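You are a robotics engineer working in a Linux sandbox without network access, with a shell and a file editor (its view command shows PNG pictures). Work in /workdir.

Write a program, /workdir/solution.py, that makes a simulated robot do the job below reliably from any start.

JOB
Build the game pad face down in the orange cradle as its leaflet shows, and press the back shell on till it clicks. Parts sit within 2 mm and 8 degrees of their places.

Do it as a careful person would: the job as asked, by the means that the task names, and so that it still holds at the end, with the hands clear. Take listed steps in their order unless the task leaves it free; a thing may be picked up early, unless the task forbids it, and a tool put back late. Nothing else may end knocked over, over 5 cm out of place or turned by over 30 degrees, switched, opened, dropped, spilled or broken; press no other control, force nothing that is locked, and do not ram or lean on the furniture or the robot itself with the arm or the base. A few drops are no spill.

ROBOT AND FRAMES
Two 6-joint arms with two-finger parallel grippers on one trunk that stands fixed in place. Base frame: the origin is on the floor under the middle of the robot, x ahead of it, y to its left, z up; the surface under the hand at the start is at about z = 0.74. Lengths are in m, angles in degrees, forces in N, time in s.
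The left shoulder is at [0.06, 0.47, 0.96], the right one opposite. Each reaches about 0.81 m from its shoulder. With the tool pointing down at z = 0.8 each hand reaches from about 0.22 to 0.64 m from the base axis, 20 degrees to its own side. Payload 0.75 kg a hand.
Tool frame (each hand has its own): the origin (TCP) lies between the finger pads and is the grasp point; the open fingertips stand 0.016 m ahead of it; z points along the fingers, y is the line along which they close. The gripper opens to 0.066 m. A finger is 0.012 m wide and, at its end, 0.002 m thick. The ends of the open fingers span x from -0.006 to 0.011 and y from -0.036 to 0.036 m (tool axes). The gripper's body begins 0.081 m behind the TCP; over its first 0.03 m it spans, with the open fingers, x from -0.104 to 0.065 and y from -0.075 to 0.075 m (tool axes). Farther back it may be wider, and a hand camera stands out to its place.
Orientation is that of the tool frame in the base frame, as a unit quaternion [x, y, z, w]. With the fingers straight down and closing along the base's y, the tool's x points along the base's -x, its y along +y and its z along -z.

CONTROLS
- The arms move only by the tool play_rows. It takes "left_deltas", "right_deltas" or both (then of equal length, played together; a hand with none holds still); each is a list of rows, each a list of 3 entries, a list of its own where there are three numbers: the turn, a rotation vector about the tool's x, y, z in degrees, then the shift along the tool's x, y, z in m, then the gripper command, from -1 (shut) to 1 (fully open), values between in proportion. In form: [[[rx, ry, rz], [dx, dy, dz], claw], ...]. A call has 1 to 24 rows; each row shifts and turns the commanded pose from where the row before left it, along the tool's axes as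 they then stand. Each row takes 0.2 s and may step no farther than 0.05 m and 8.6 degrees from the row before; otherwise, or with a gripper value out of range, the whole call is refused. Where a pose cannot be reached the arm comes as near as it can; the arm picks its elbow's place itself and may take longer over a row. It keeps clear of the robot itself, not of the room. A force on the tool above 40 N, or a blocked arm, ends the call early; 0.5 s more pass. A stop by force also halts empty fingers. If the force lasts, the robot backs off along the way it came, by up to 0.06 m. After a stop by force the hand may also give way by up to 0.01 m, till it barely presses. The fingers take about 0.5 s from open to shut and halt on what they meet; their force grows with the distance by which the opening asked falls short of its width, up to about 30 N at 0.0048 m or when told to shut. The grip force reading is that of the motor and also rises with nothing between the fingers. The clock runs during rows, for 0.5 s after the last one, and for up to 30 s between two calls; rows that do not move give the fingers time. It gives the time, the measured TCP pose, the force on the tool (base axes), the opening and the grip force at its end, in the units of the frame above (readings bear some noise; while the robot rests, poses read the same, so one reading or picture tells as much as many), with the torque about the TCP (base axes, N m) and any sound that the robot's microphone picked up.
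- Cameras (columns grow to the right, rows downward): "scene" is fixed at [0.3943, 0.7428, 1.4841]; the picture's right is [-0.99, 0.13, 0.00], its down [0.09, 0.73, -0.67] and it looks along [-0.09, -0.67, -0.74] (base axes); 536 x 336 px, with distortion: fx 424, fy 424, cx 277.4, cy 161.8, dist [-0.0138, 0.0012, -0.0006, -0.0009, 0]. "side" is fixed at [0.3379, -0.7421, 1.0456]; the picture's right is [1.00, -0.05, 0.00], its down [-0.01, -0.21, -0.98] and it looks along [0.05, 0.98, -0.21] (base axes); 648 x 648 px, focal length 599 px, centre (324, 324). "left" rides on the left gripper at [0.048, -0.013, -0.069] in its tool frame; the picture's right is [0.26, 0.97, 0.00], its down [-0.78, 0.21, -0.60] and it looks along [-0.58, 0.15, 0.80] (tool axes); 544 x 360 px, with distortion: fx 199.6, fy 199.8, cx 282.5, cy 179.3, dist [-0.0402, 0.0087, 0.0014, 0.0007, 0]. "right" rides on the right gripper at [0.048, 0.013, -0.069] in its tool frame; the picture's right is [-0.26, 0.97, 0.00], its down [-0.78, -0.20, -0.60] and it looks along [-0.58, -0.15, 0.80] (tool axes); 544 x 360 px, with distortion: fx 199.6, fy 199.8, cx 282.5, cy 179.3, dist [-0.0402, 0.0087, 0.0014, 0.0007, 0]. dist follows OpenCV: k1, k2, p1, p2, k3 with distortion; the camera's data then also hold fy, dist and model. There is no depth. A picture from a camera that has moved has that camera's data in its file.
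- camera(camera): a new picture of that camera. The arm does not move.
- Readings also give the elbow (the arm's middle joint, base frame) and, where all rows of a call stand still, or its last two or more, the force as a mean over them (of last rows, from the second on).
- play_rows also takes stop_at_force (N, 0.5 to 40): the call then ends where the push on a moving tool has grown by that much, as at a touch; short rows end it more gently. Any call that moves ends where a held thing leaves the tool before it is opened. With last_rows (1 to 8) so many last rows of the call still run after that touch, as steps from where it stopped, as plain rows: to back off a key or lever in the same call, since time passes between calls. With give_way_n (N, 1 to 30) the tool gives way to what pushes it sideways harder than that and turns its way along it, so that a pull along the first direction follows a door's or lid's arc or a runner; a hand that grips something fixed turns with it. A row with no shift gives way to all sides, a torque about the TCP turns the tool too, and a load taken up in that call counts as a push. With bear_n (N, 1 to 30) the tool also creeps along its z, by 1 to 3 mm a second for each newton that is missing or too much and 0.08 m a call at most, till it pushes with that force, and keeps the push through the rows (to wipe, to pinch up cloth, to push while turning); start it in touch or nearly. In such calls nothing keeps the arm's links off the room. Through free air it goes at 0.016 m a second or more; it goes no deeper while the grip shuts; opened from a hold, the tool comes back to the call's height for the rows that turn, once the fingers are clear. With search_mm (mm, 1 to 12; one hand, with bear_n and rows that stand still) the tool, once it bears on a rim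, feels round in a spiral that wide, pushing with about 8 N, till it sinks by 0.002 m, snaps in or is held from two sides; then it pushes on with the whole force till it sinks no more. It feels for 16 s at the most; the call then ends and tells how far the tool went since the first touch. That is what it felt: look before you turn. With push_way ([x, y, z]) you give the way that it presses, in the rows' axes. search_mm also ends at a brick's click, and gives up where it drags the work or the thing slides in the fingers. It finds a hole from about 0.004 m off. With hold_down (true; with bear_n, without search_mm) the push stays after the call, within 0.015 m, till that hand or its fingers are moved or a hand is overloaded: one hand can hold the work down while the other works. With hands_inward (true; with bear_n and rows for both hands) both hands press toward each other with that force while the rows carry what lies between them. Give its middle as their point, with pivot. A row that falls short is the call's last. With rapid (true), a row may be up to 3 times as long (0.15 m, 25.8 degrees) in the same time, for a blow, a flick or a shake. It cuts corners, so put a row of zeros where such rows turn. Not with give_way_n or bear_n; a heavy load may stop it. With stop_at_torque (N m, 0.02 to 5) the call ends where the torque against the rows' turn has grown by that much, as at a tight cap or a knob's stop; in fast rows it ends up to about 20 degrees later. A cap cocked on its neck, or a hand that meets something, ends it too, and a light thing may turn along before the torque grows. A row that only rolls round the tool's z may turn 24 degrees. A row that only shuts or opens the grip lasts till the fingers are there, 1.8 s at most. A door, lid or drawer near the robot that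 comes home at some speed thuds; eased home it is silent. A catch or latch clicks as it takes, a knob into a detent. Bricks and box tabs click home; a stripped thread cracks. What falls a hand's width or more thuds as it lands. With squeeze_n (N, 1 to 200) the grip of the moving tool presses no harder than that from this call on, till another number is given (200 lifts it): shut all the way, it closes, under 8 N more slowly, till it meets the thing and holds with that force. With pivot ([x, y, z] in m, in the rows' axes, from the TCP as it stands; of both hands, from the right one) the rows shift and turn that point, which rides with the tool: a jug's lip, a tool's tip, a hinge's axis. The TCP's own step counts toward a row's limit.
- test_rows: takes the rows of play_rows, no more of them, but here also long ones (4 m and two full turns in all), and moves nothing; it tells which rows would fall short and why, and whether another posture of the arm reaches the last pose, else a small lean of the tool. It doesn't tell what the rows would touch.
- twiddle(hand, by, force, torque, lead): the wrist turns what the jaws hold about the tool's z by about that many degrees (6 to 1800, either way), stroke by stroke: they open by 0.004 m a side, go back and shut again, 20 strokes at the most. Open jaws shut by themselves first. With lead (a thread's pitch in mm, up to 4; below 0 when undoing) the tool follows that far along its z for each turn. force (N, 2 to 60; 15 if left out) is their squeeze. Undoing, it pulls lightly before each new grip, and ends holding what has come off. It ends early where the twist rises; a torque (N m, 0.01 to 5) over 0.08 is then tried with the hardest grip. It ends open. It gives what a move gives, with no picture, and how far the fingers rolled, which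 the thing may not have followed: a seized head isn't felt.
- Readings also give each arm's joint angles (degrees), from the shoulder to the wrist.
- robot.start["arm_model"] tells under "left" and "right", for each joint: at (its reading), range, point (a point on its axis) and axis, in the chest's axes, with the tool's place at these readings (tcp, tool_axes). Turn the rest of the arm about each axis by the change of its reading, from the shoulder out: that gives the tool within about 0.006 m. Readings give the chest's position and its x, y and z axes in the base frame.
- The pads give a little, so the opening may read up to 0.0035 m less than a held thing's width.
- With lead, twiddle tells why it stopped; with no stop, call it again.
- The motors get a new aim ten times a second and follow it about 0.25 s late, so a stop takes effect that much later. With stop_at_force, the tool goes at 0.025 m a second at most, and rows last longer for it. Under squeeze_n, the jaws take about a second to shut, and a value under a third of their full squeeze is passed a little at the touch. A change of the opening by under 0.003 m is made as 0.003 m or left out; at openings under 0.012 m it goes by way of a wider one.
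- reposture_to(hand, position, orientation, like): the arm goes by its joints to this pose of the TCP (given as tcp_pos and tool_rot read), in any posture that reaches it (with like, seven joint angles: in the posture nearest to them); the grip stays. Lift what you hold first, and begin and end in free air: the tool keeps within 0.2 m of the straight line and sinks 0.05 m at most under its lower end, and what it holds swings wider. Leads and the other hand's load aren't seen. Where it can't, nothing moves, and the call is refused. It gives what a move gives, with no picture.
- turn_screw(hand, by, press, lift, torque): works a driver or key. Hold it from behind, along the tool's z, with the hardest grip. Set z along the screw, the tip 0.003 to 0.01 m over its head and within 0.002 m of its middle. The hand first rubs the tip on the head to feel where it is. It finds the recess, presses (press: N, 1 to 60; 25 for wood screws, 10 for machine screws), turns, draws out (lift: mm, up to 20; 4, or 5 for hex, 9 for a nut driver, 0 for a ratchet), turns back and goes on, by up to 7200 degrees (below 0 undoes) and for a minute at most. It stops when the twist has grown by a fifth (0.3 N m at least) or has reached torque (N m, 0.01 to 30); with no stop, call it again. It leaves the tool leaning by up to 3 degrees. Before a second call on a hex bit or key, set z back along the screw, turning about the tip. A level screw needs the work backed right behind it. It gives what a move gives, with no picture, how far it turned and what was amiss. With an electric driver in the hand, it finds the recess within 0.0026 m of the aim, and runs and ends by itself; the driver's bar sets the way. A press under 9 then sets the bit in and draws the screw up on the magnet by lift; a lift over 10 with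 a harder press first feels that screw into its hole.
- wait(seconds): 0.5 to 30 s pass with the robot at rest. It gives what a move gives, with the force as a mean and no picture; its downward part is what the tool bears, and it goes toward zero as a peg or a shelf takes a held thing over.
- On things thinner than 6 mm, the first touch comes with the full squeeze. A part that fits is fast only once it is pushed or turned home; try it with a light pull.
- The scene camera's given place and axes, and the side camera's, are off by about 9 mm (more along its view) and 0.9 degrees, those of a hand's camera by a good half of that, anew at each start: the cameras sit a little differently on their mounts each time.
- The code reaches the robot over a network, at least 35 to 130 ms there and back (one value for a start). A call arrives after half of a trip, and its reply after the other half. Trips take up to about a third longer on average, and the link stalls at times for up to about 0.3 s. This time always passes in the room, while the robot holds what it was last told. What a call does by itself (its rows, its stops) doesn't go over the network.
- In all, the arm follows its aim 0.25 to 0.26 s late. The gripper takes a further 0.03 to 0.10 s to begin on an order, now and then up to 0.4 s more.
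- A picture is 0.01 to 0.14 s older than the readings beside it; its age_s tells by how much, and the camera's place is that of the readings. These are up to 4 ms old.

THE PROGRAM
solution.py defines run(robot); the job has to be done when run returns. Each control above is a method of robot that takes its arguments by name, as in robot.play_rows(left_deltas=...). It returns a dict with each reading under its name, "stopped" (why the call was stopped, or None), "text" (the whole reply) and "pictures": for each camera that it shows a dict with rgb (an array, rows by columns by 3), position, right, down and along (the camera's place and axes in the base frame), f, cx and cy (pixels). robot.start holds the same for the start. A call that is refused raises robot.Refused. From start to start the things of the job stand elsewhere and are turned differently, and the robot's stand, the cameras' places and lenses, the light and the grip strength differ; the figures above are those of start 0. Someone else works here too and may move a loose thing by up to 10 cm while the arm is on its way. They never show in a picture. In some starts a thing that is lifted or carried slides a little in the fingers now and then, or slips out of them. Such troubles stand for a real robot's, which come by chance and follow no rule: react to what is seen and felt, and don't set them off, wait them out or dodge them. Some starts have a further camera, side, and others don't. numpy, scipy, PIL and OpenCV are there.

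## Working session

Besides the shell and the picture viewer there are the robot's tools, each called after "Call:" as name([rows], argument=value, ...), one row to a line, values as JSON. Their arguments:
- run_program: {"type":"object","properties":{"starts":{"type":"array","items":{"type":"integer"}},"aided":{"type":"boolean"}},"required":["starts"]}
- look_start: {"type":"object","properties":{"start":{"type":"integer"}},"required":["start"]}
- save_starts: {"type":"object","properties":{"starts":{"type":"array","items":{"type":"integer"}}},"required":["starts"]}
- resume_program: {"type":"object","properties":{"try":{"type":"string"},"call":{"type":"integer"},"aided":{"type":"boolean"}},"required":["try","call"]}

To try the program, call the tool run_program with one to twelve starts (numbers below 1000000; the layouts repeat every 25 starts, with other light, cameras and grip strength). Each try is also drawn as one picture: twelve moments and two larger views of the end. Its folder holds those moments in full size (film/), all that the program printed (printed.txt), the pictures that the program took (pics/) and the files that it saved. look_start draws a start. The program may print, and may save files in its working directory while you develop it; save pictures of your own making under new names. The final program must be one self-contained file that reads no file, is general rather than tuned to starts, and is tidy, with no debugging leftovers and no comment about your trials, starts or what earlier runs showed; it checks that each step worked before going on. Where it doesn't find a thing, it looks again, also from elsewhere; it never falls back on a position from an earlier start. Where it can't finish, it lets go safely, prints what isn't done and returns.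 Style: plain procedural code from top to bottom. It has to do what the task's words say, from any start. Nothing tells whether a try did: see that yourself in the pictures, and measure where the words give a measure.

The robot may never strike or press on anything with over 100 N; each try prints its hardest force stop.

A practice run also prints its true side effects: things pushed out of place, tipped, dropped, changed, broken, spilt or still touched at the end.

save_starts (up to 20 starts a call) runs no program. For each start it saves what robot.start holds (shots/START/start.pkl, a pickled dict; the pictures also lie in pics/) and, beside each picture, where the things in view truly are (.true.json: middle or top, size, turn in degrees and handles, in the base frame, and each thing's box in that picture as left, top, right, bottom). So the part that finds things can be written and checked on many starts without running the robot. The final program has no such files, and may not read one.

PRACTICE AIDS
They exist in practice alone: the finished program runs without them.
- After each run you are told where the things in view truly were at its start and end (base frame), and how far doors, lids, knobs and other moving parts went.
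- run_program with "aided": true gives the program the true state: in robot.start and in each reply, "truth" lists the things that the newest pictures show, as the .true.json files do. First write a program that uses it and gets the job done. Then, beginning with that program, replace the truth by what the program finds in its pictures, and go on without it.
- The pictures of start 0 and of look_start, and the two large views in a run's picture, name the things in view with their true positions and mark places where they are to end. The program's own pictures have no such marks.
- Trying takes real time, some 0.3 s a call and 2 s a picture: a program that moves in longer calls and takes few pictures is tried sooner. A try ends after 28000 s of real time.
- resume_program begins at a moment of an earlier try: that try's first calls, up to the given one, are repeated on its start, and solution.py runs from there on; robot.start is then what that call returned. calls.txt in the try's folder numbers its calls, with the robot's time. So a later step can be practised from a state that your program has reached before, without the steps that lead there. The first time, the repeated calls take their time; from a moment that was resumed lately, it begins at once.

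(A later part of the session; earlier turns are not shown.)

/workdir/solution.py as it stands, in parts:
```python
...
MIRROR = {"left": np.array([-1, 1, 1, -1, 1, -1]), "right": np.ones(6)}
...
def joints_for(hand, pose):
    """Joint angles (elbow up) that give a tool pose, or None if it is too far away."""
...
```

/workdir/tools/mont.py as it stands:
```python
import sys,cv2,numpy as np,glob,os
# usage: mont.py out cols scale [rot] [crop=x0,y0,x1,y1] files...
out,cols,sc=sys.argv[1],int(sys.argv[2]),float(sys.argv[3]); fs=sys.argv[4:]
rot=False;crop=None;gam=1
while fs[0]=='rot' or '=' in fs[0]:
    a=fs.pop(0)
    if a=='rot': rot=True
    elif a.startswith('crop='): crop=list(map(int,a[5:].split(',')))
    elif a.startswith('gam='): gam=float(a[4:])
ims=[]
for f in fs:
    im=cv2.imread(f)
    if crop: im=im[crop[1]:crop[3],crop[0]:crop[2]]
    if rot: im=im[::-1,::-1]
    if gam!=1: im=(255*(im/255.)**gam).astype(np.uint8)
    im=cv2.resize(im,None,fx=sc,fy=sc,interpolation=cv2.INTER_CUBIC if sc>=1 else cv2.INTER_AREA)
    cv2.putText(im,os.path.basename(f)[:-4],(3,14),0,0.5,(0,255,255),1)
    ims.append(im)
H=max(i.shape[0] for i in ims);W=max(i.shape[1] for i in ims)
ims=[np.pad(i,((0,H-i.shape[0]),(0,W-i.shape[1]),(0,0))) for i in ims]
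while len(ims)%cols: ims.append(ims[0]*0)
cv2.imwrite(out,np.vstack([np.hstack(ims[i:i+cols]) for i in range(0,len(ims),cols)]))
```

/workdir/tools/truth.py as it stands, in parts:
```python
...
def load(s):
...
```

View /workdir/v/a.png

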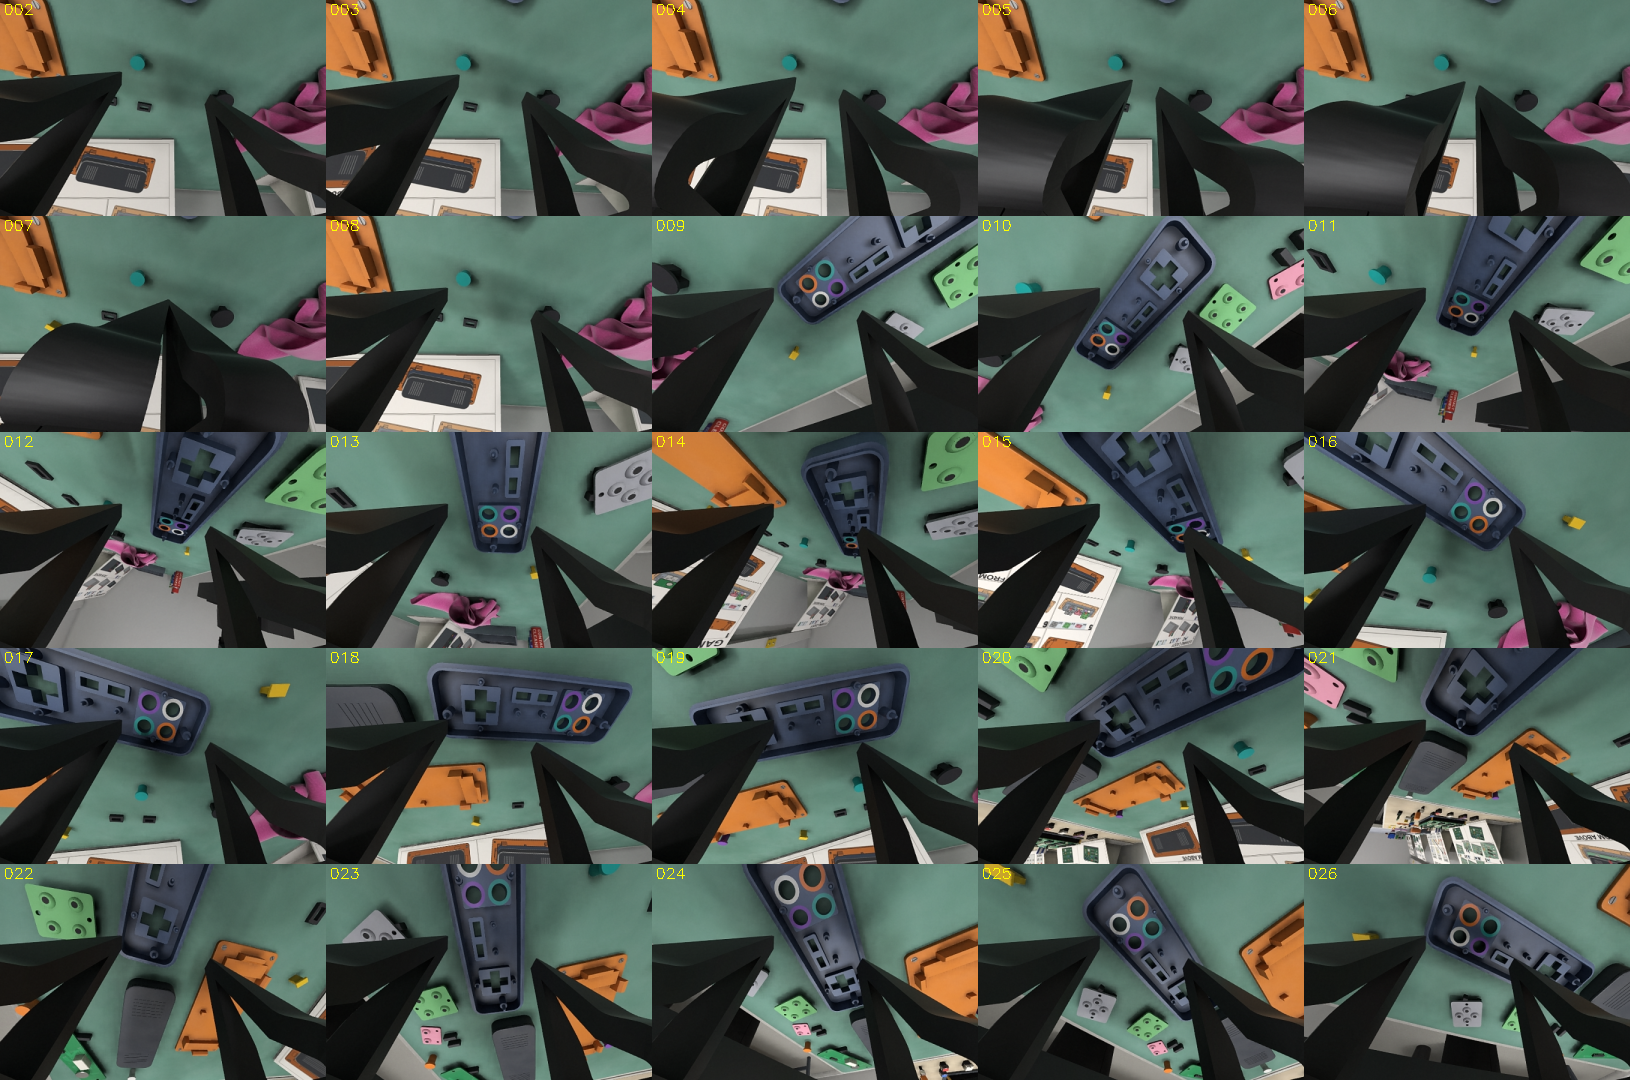

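```bash
cd /workdir && python3 - <<'E'
import pickle,numpy as np,cv2
from solution import *
L=pickle.load(open('runs/005_start1/log.pkl','rb'))
n=0
for l in L:
    if l['kind']=='pic': n+=1;continue
    h=l['hand']
    ex=[x for x in l['r']['text'].split('\n') if not x.startswith(('left_','right_','time_s','chest')) and 'joints allow' not in x]
    q=joints_for(h,l['cmd']);qr=np.delete(l['r'][h+'_joint angles'],2)*MIRROR[h]
    if ex or 52<n<58 or 81<n<86: print(n,h,l['r']['time_s'],l['cmd'][:3,3].round(3),q.round(0),(qr-q).round(1),ex)
E
```

```text
53 left 150.9 [0.261 0.102 0.789] [-61.  29. 104.   0.  47.  -7.] [-0.1  1.2 -0.8  0.9  0.4  0.1] []
54 left 154.0 [0.251 0.099 0.787] [ -77.   29.  114.   49.   41. -115.] [  4.8   0.9  -5.3 -13.8   3.6  31. ] ["left hand out of reach, approached as far as the arm can: row 7 (row 7: the arm would meet the robot's body; short by 0.001 m and 8.0 degrees)"]
55 left 157.1 [0.256 0.091 0.788] [ -72.   37.   92.   22.   64. -132.] [ 0.5  4.5 -7.2 -1.4  9.6 18.1] []
56 left 159.0 [0.256 0.091 0.828] [ -72.   33.   92.   21.   69. -130.] [ 0.7  7.5 -9.4 -1.3 10.1 17.6] []
56 left 160.3 [0.272 0.024 0.829] [ -69.   37.   80.   14.   64. -101.] [ -0.3   8.8 -12.8  -3.2  13.9  15.3] []
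56 left 161.1 [0.272 0.024 0.789] [ -69.   41.   81.   14.   59. -102.] [ -0.2   6.8 -11.1  -3.9  13.1  16.3] []
57 left 164.0 [0.274 0.029 0.789] [-65.  39.  85.   3.  54. -46.] [ -0.6   9.8 -13.2  -1.9  16.3  12.3] []
69 right 195.4 [ 0.226 -0.078  0.789] [ 63.  29. 106.  13.  43. 106.] [-0.1 -1.2 -0.9 -0.5  1.2  0.9] ["right hand out of reach, approached as far as the arm can: row 1 (row 1: the arm would meet the robot's body; short by 0.006 m and 0.0 degrees)"]
82 right 253.4 [ 0.237 -0.032  0.788] [ 76.  35.  97. -29.  45.  91.] [-0.4 -1.3  0.1  0.5  0.8 -0.9] []
83 right 256.1 [ 0.239 -0.02   0.786] [ 79.  56.  59. -26.  90. 137.] [ -1.2 -14.2  22.3  -1.7 -23.3 -24.1] ["right hand out of reach, approached as far as the arm can: row 5 (row 5: the arm would meet the robot's body; short by 0.001 m and 8.0 degrees)"]
84 right 258.0 [ 0.239 -0.02   0.826] [ 79.  52.  59. -26.  94. 135.] [ -1.2 -12.6  21.6  -0.6 -23.4 -24.4] []
84 right 259.8 [ 0.265 -0.144  0.828] [ 64.  38.  85. -11.  88. 163.] [ -3.3   4.6  -9.   -6.3  -3.3 -34.4] []
84 right 260.5 [ 0.265 -0.144  0.788] [ 64.  43.  85. -11.  83. 164.] [ -2.9   3.7  -8.9  -5.9  -2.7 -33.1] []
85 right 263.2 [ 0.269 -0.195  0.791] [ 59.  22. 117. -14.  47. 130.] [ -9.9  11.6 -18.7  10.2   4.2 -47.5] []
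91 right 282.1 [ 0.251 -0.207  0.791] [  58.   14.  131.  -13.   28. -126.] [-13.6  16.  -25.3  25.7  16.8 -48.4] ['right hand out of reach, approached as far as the arm can: row 8 (row 8: joint 6 at its end (1 is at the shoulder); short by 0.008 m and 7.0 degrees)']
92 right 285.5 [ 0.35  -0.124  0.828] [  46.   37.   81.   10.   74. -147.] [ -1.8  32.5 -56.3   5.   32.1 -13.7] ['right hand out of reach, approached as far as the arm can: row 4 (row 4: joint 2 at its end (1 is at the shoulder); short by 0.012 m and 2.0 degrees)']
96 right 298.6 [ 0.37  -0.077  0.789] [51. 44. 75.  2. 65. 26.] [ -2.3  26.1 -46.   10.7  25.8 -22.5] ['right hand out of reach, approached as far as the arm can: row 10 (row 10: joint 2 at its end (1 is at the shoulder); short by 0.002 m and 4.0 degrees)']
100 right 310.1 [ 0.445 -0.121  0.832] [ 43.  49.  57.  -3.  84. 164.] [ -0.8  21.5 -34.4   8.5  16.  -26.2] ['right hand out of reach, approached as far as the arm can: row 2 (row 2: joint 2 at its end (1 is at the shoulder); short by 0.024 m and 2.0 degrees)']
101 right 313.8 [ 0.452 -0.086  0.792] [ 41.  47.  70.  11.  58. 117.] [ -3.7  17.8 -29.3   5.7  28.9 -11.8] ['stops so far: 1, the hardest at 53 N', 'stopped in row 6 (right hand): the force on the tool passed its limit at 53 N (the readings are from after the stop); the commanded pose is now the measured one']
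102 right 316.3 [ 0.454 -0.121  0.792] [ 46.  49.  66. -12.  69. 112.] [ -4.   15.7 -26.2   7.7  20.2 -20.8] ['stops so far: 1, the hardest at 53 N']
103 right 318.7 [ 0.459 -0.043  0.792] [50. 58. 47. -9. 73. 78.] [ -7.4  11.9 -19.3   6.5  22.   -8.8] ['right hand out of reach, approached as far as the arm can: row 4 (row 4: joint 2 at its end (1 is at the shoulder); short by 0.009 m and 4.0 degrees)', 'stops so far: 1, the hardest at 53 N']
104 right 321.2 [ 0.459 -0.025  0.792] [50. 58. 47. -7. 69. 46.] [ -9.5  12.5 -20.2   5.6  23.7  -7.1] ['stops so far: 1, the hardest at 53 N']
105 right 323.5 [ 0.457 -0.096  0.791] [45. 41. 81. -6. 43. 21.] [ -3.3   8.  -12.3  10.8  15.5 -11.8] ['stops so far: 1, the hardest at 53 N']
106 right 326.2 [ 0.456 -0.079  0.792] [ 45.  52.  58.   0.  69. -16.] [ -5.   10.6 -16.1   5.9  19.2  -6. ] ['stops so far: 1, the hardest at 53 N']
107 right 329.6 [ 0.45  -0.05   0.789] [ 39.  43.  86.  48.  32. -79.] [-6.7  6.1 -9.6 -7.  18.3 10.4] ['stops so far: 1, the hardest at 53 N']
108 right 331.9 [ 0.449 -0.108  0.789] [  31.   44.   84.   43.   51. -101.] [ -4.2   7.5 -10.8  -3.8  17.2   8.3] ['stops so far: 1, the hardest at 53 N']
109 right 334.2 [ 0.448 -0.099  0.789] [  31.   52.   68.   38.   69. -111.] [ -4.   10.4 -14.6  -0.2  18.5   7.6] ['stops so far: 1, the hardest at 53 N']
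110 right 336.5 [ 0.448 -0.098  0.789] [  33.   63.   45.   31.   90. -122.] [-4.7  7.6 -8.   5.4 10.6 10.6] ['right hand out of reach, approached as far as the arm can: row 3 (row 3: joint 2 at its end (1 is at the shoulder); short by 0.001 m and 7.0 degrees)', 'stops so far: 1, the hardest at 53 N']
111 right 339.4 [ 0.437 -0.088  0.792] [  47.   46.   70.   -4.   61. -124.] [ -5.3   9.4 -12.8   7.4  17.6   0.5] ['stops so far: 1, the hardest at 53 N']
112 right 341.6 [ 0.437 -0.051  0.792] [  49.   52.   60.   -3.   66. -144.] [ -5.5   9.7 -15.3   6.9  18.4   1.3] ['stops so far: 1, the hardest at 53 N']
113 right 343.9 [ 0.438 -0.078  0.792] [  47.   46.   71.   -2.   57. -165.] [ -4.3   9.1 -12.4   7.1  16.9   0.9] ['stops so far: 1, the hardest at 53 N']
114 right 345.9 [ 0.438 -0.078  0.832] [  47.   42.   70.   -2.   62. -165.] [ -5.4  11.1 -15.    6.6  18.5   0.8] ['stops so far: 1, the hardest at 53 N']
114 right 352.2 [ 0.3  -0.38  1.  ] [ 21. -18. 120.  -0.  78.  21.] [ -1.   13.1 -19.1   1.8  20.3   6.5] ['stops so far: 1, the hardest at 53 N']
```

```bash
cd /workdir && python3 tools/mont.py v/a.png 4 1.5 crop=150,0,420,190 gam=0.7 v/r5/029.png v/r5/031.png v/r5/036.png v/r5/039.png v/r5/050.png v/r5/052.png v/r5/057.png v/r5/060.png v/r5/072.png v/r5/078.png v/r5/080.png v/r5/082.png; python3 tools/mont.py v/b.png 3 1 crop=0,0,544,260 gam=0.7 v/r5/085.png v/r5/087.png v/r5/089.png v/r5/093.png v/r5/096.png v/r5/102.png v/r5/105.png v/r5/107.png v/r5/109.png
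```

```text
(no output)
```

View /workdir/v/a.png

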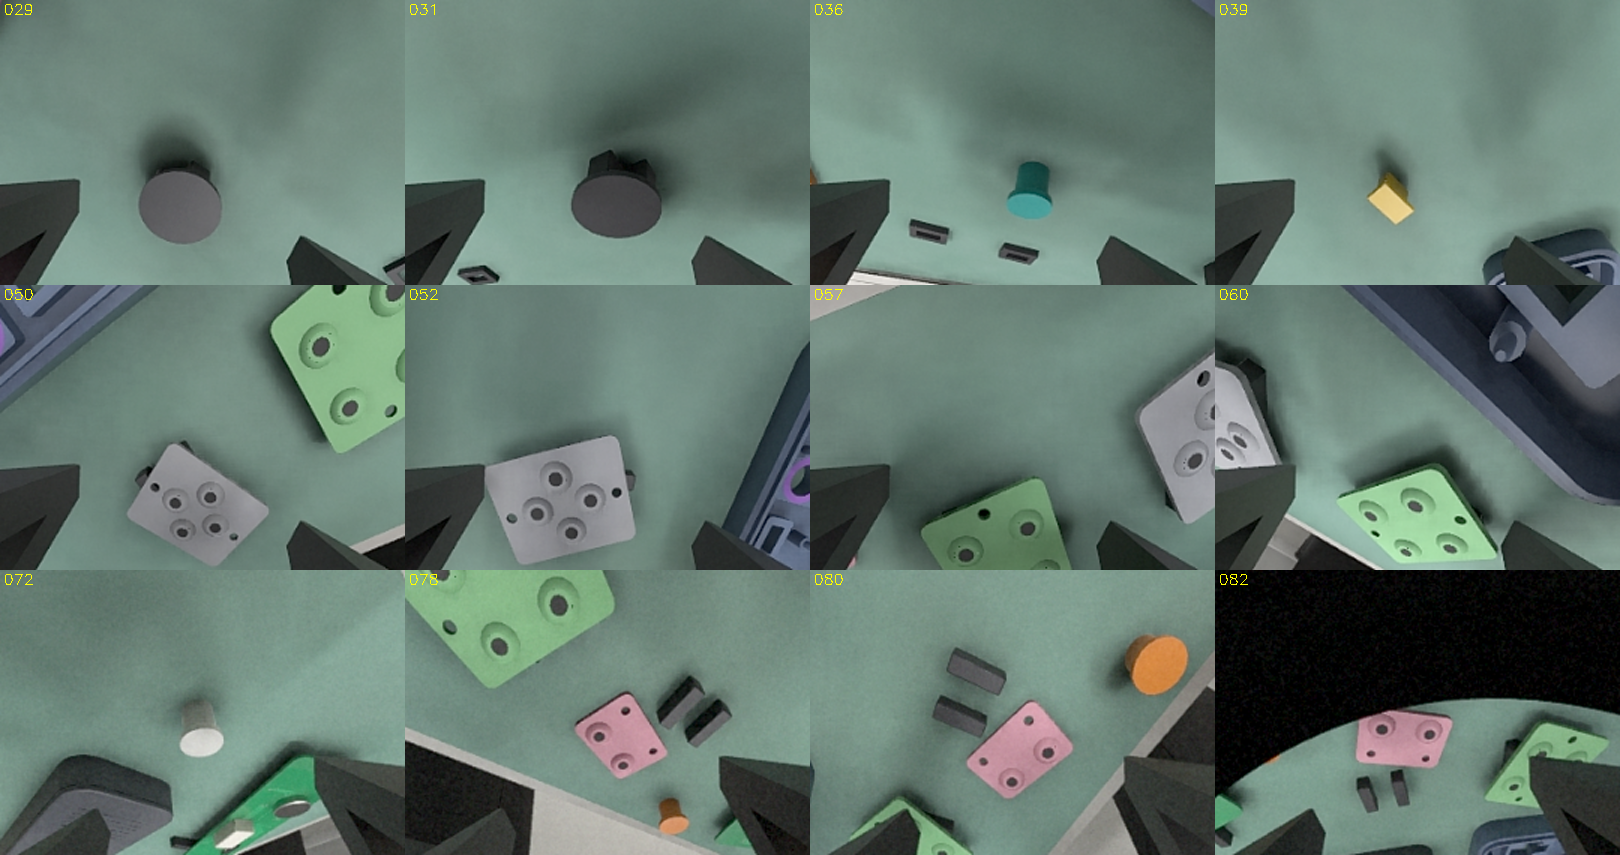

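View /workdir/v/b.png

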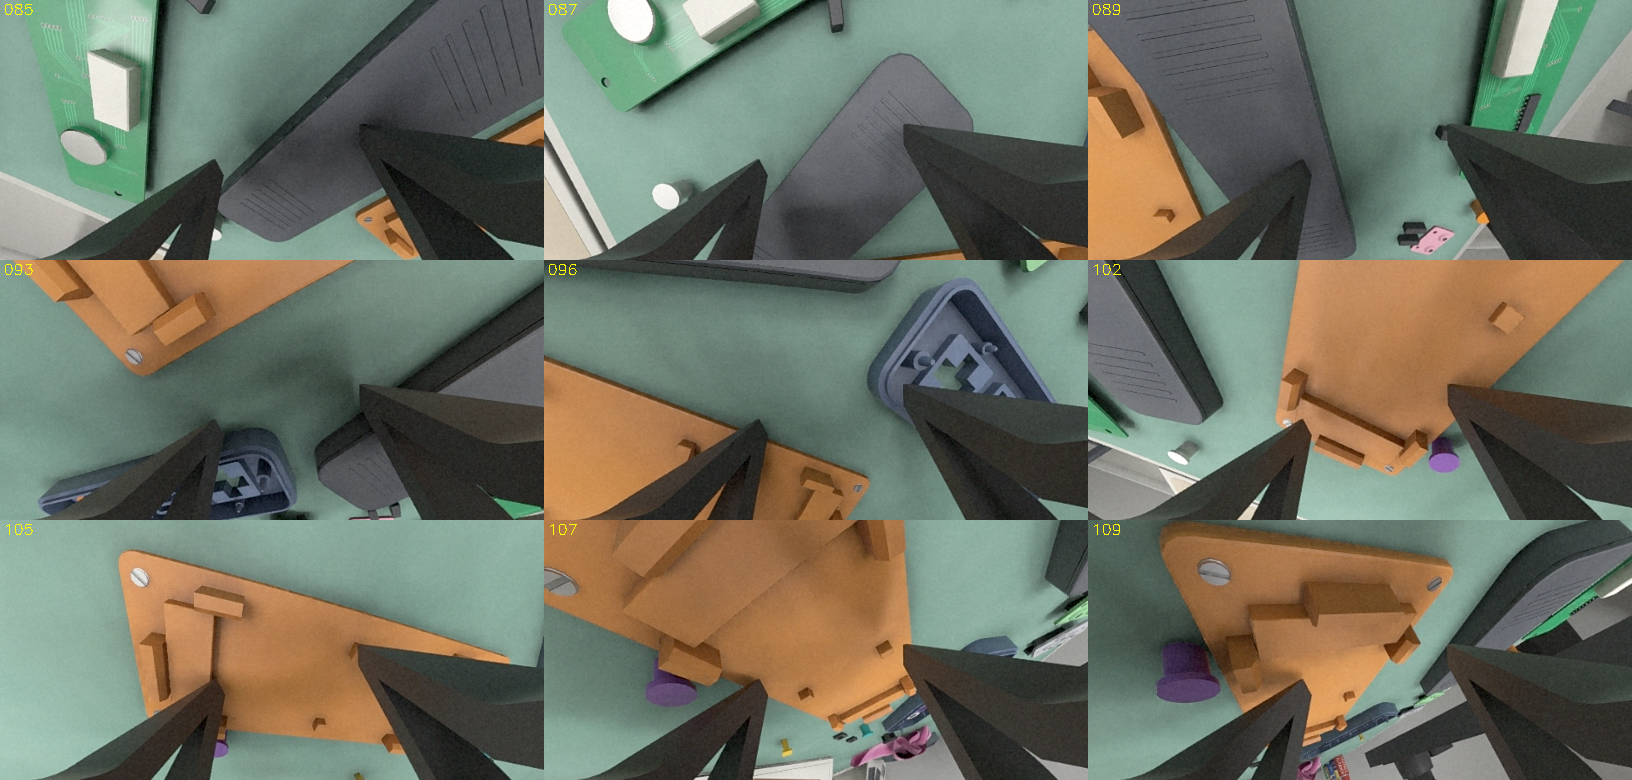

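```bash
cd /workdir && python3 - <<'E'
import cv2,numpy as np
def f(n,x0,y0,x1,y1):
    a=cv2.imread(f'v/r5/{n:03d}.png')[y0:y1,x0:x1]
    a=np.clip(255*(a/190.)**.7,0,255).astype('u1')
    return cv2.resize(a,(1500,int(1500*(y1-y0)/(x1-x0))),interpolation=cv2.INTER_CUBIC)
cv2.imwrite('v/a.png',np.vstack([f(18,160,15,520,170),f(19,100,15,440,170)]))
E
```

```text
(no output)
```

View /workdir/v/a.png

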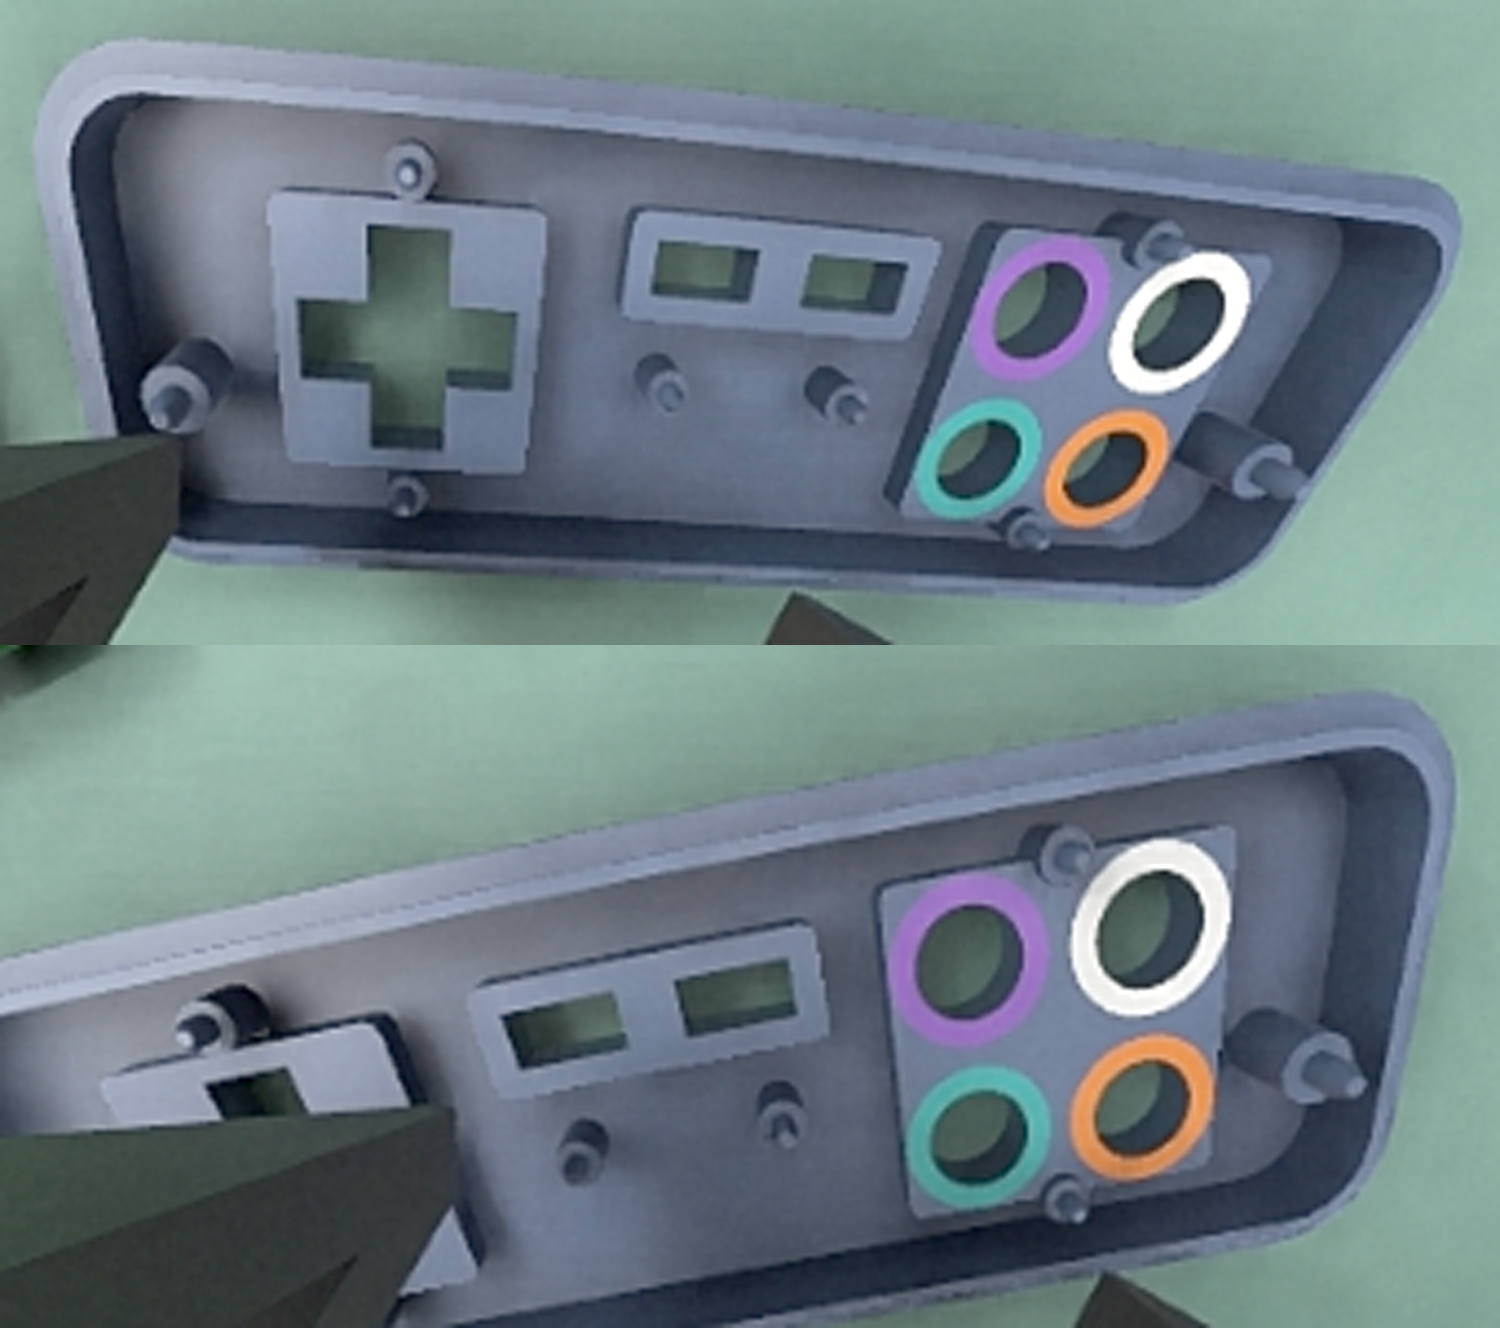

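```bash
cd /workdir && python3 tools/mont.py v/a.png 2 1.45 gam=0.45 v/r5/002.png v/r5/004.png v/r5/006.png v/r5/063.png
```

```text
(no output)
```

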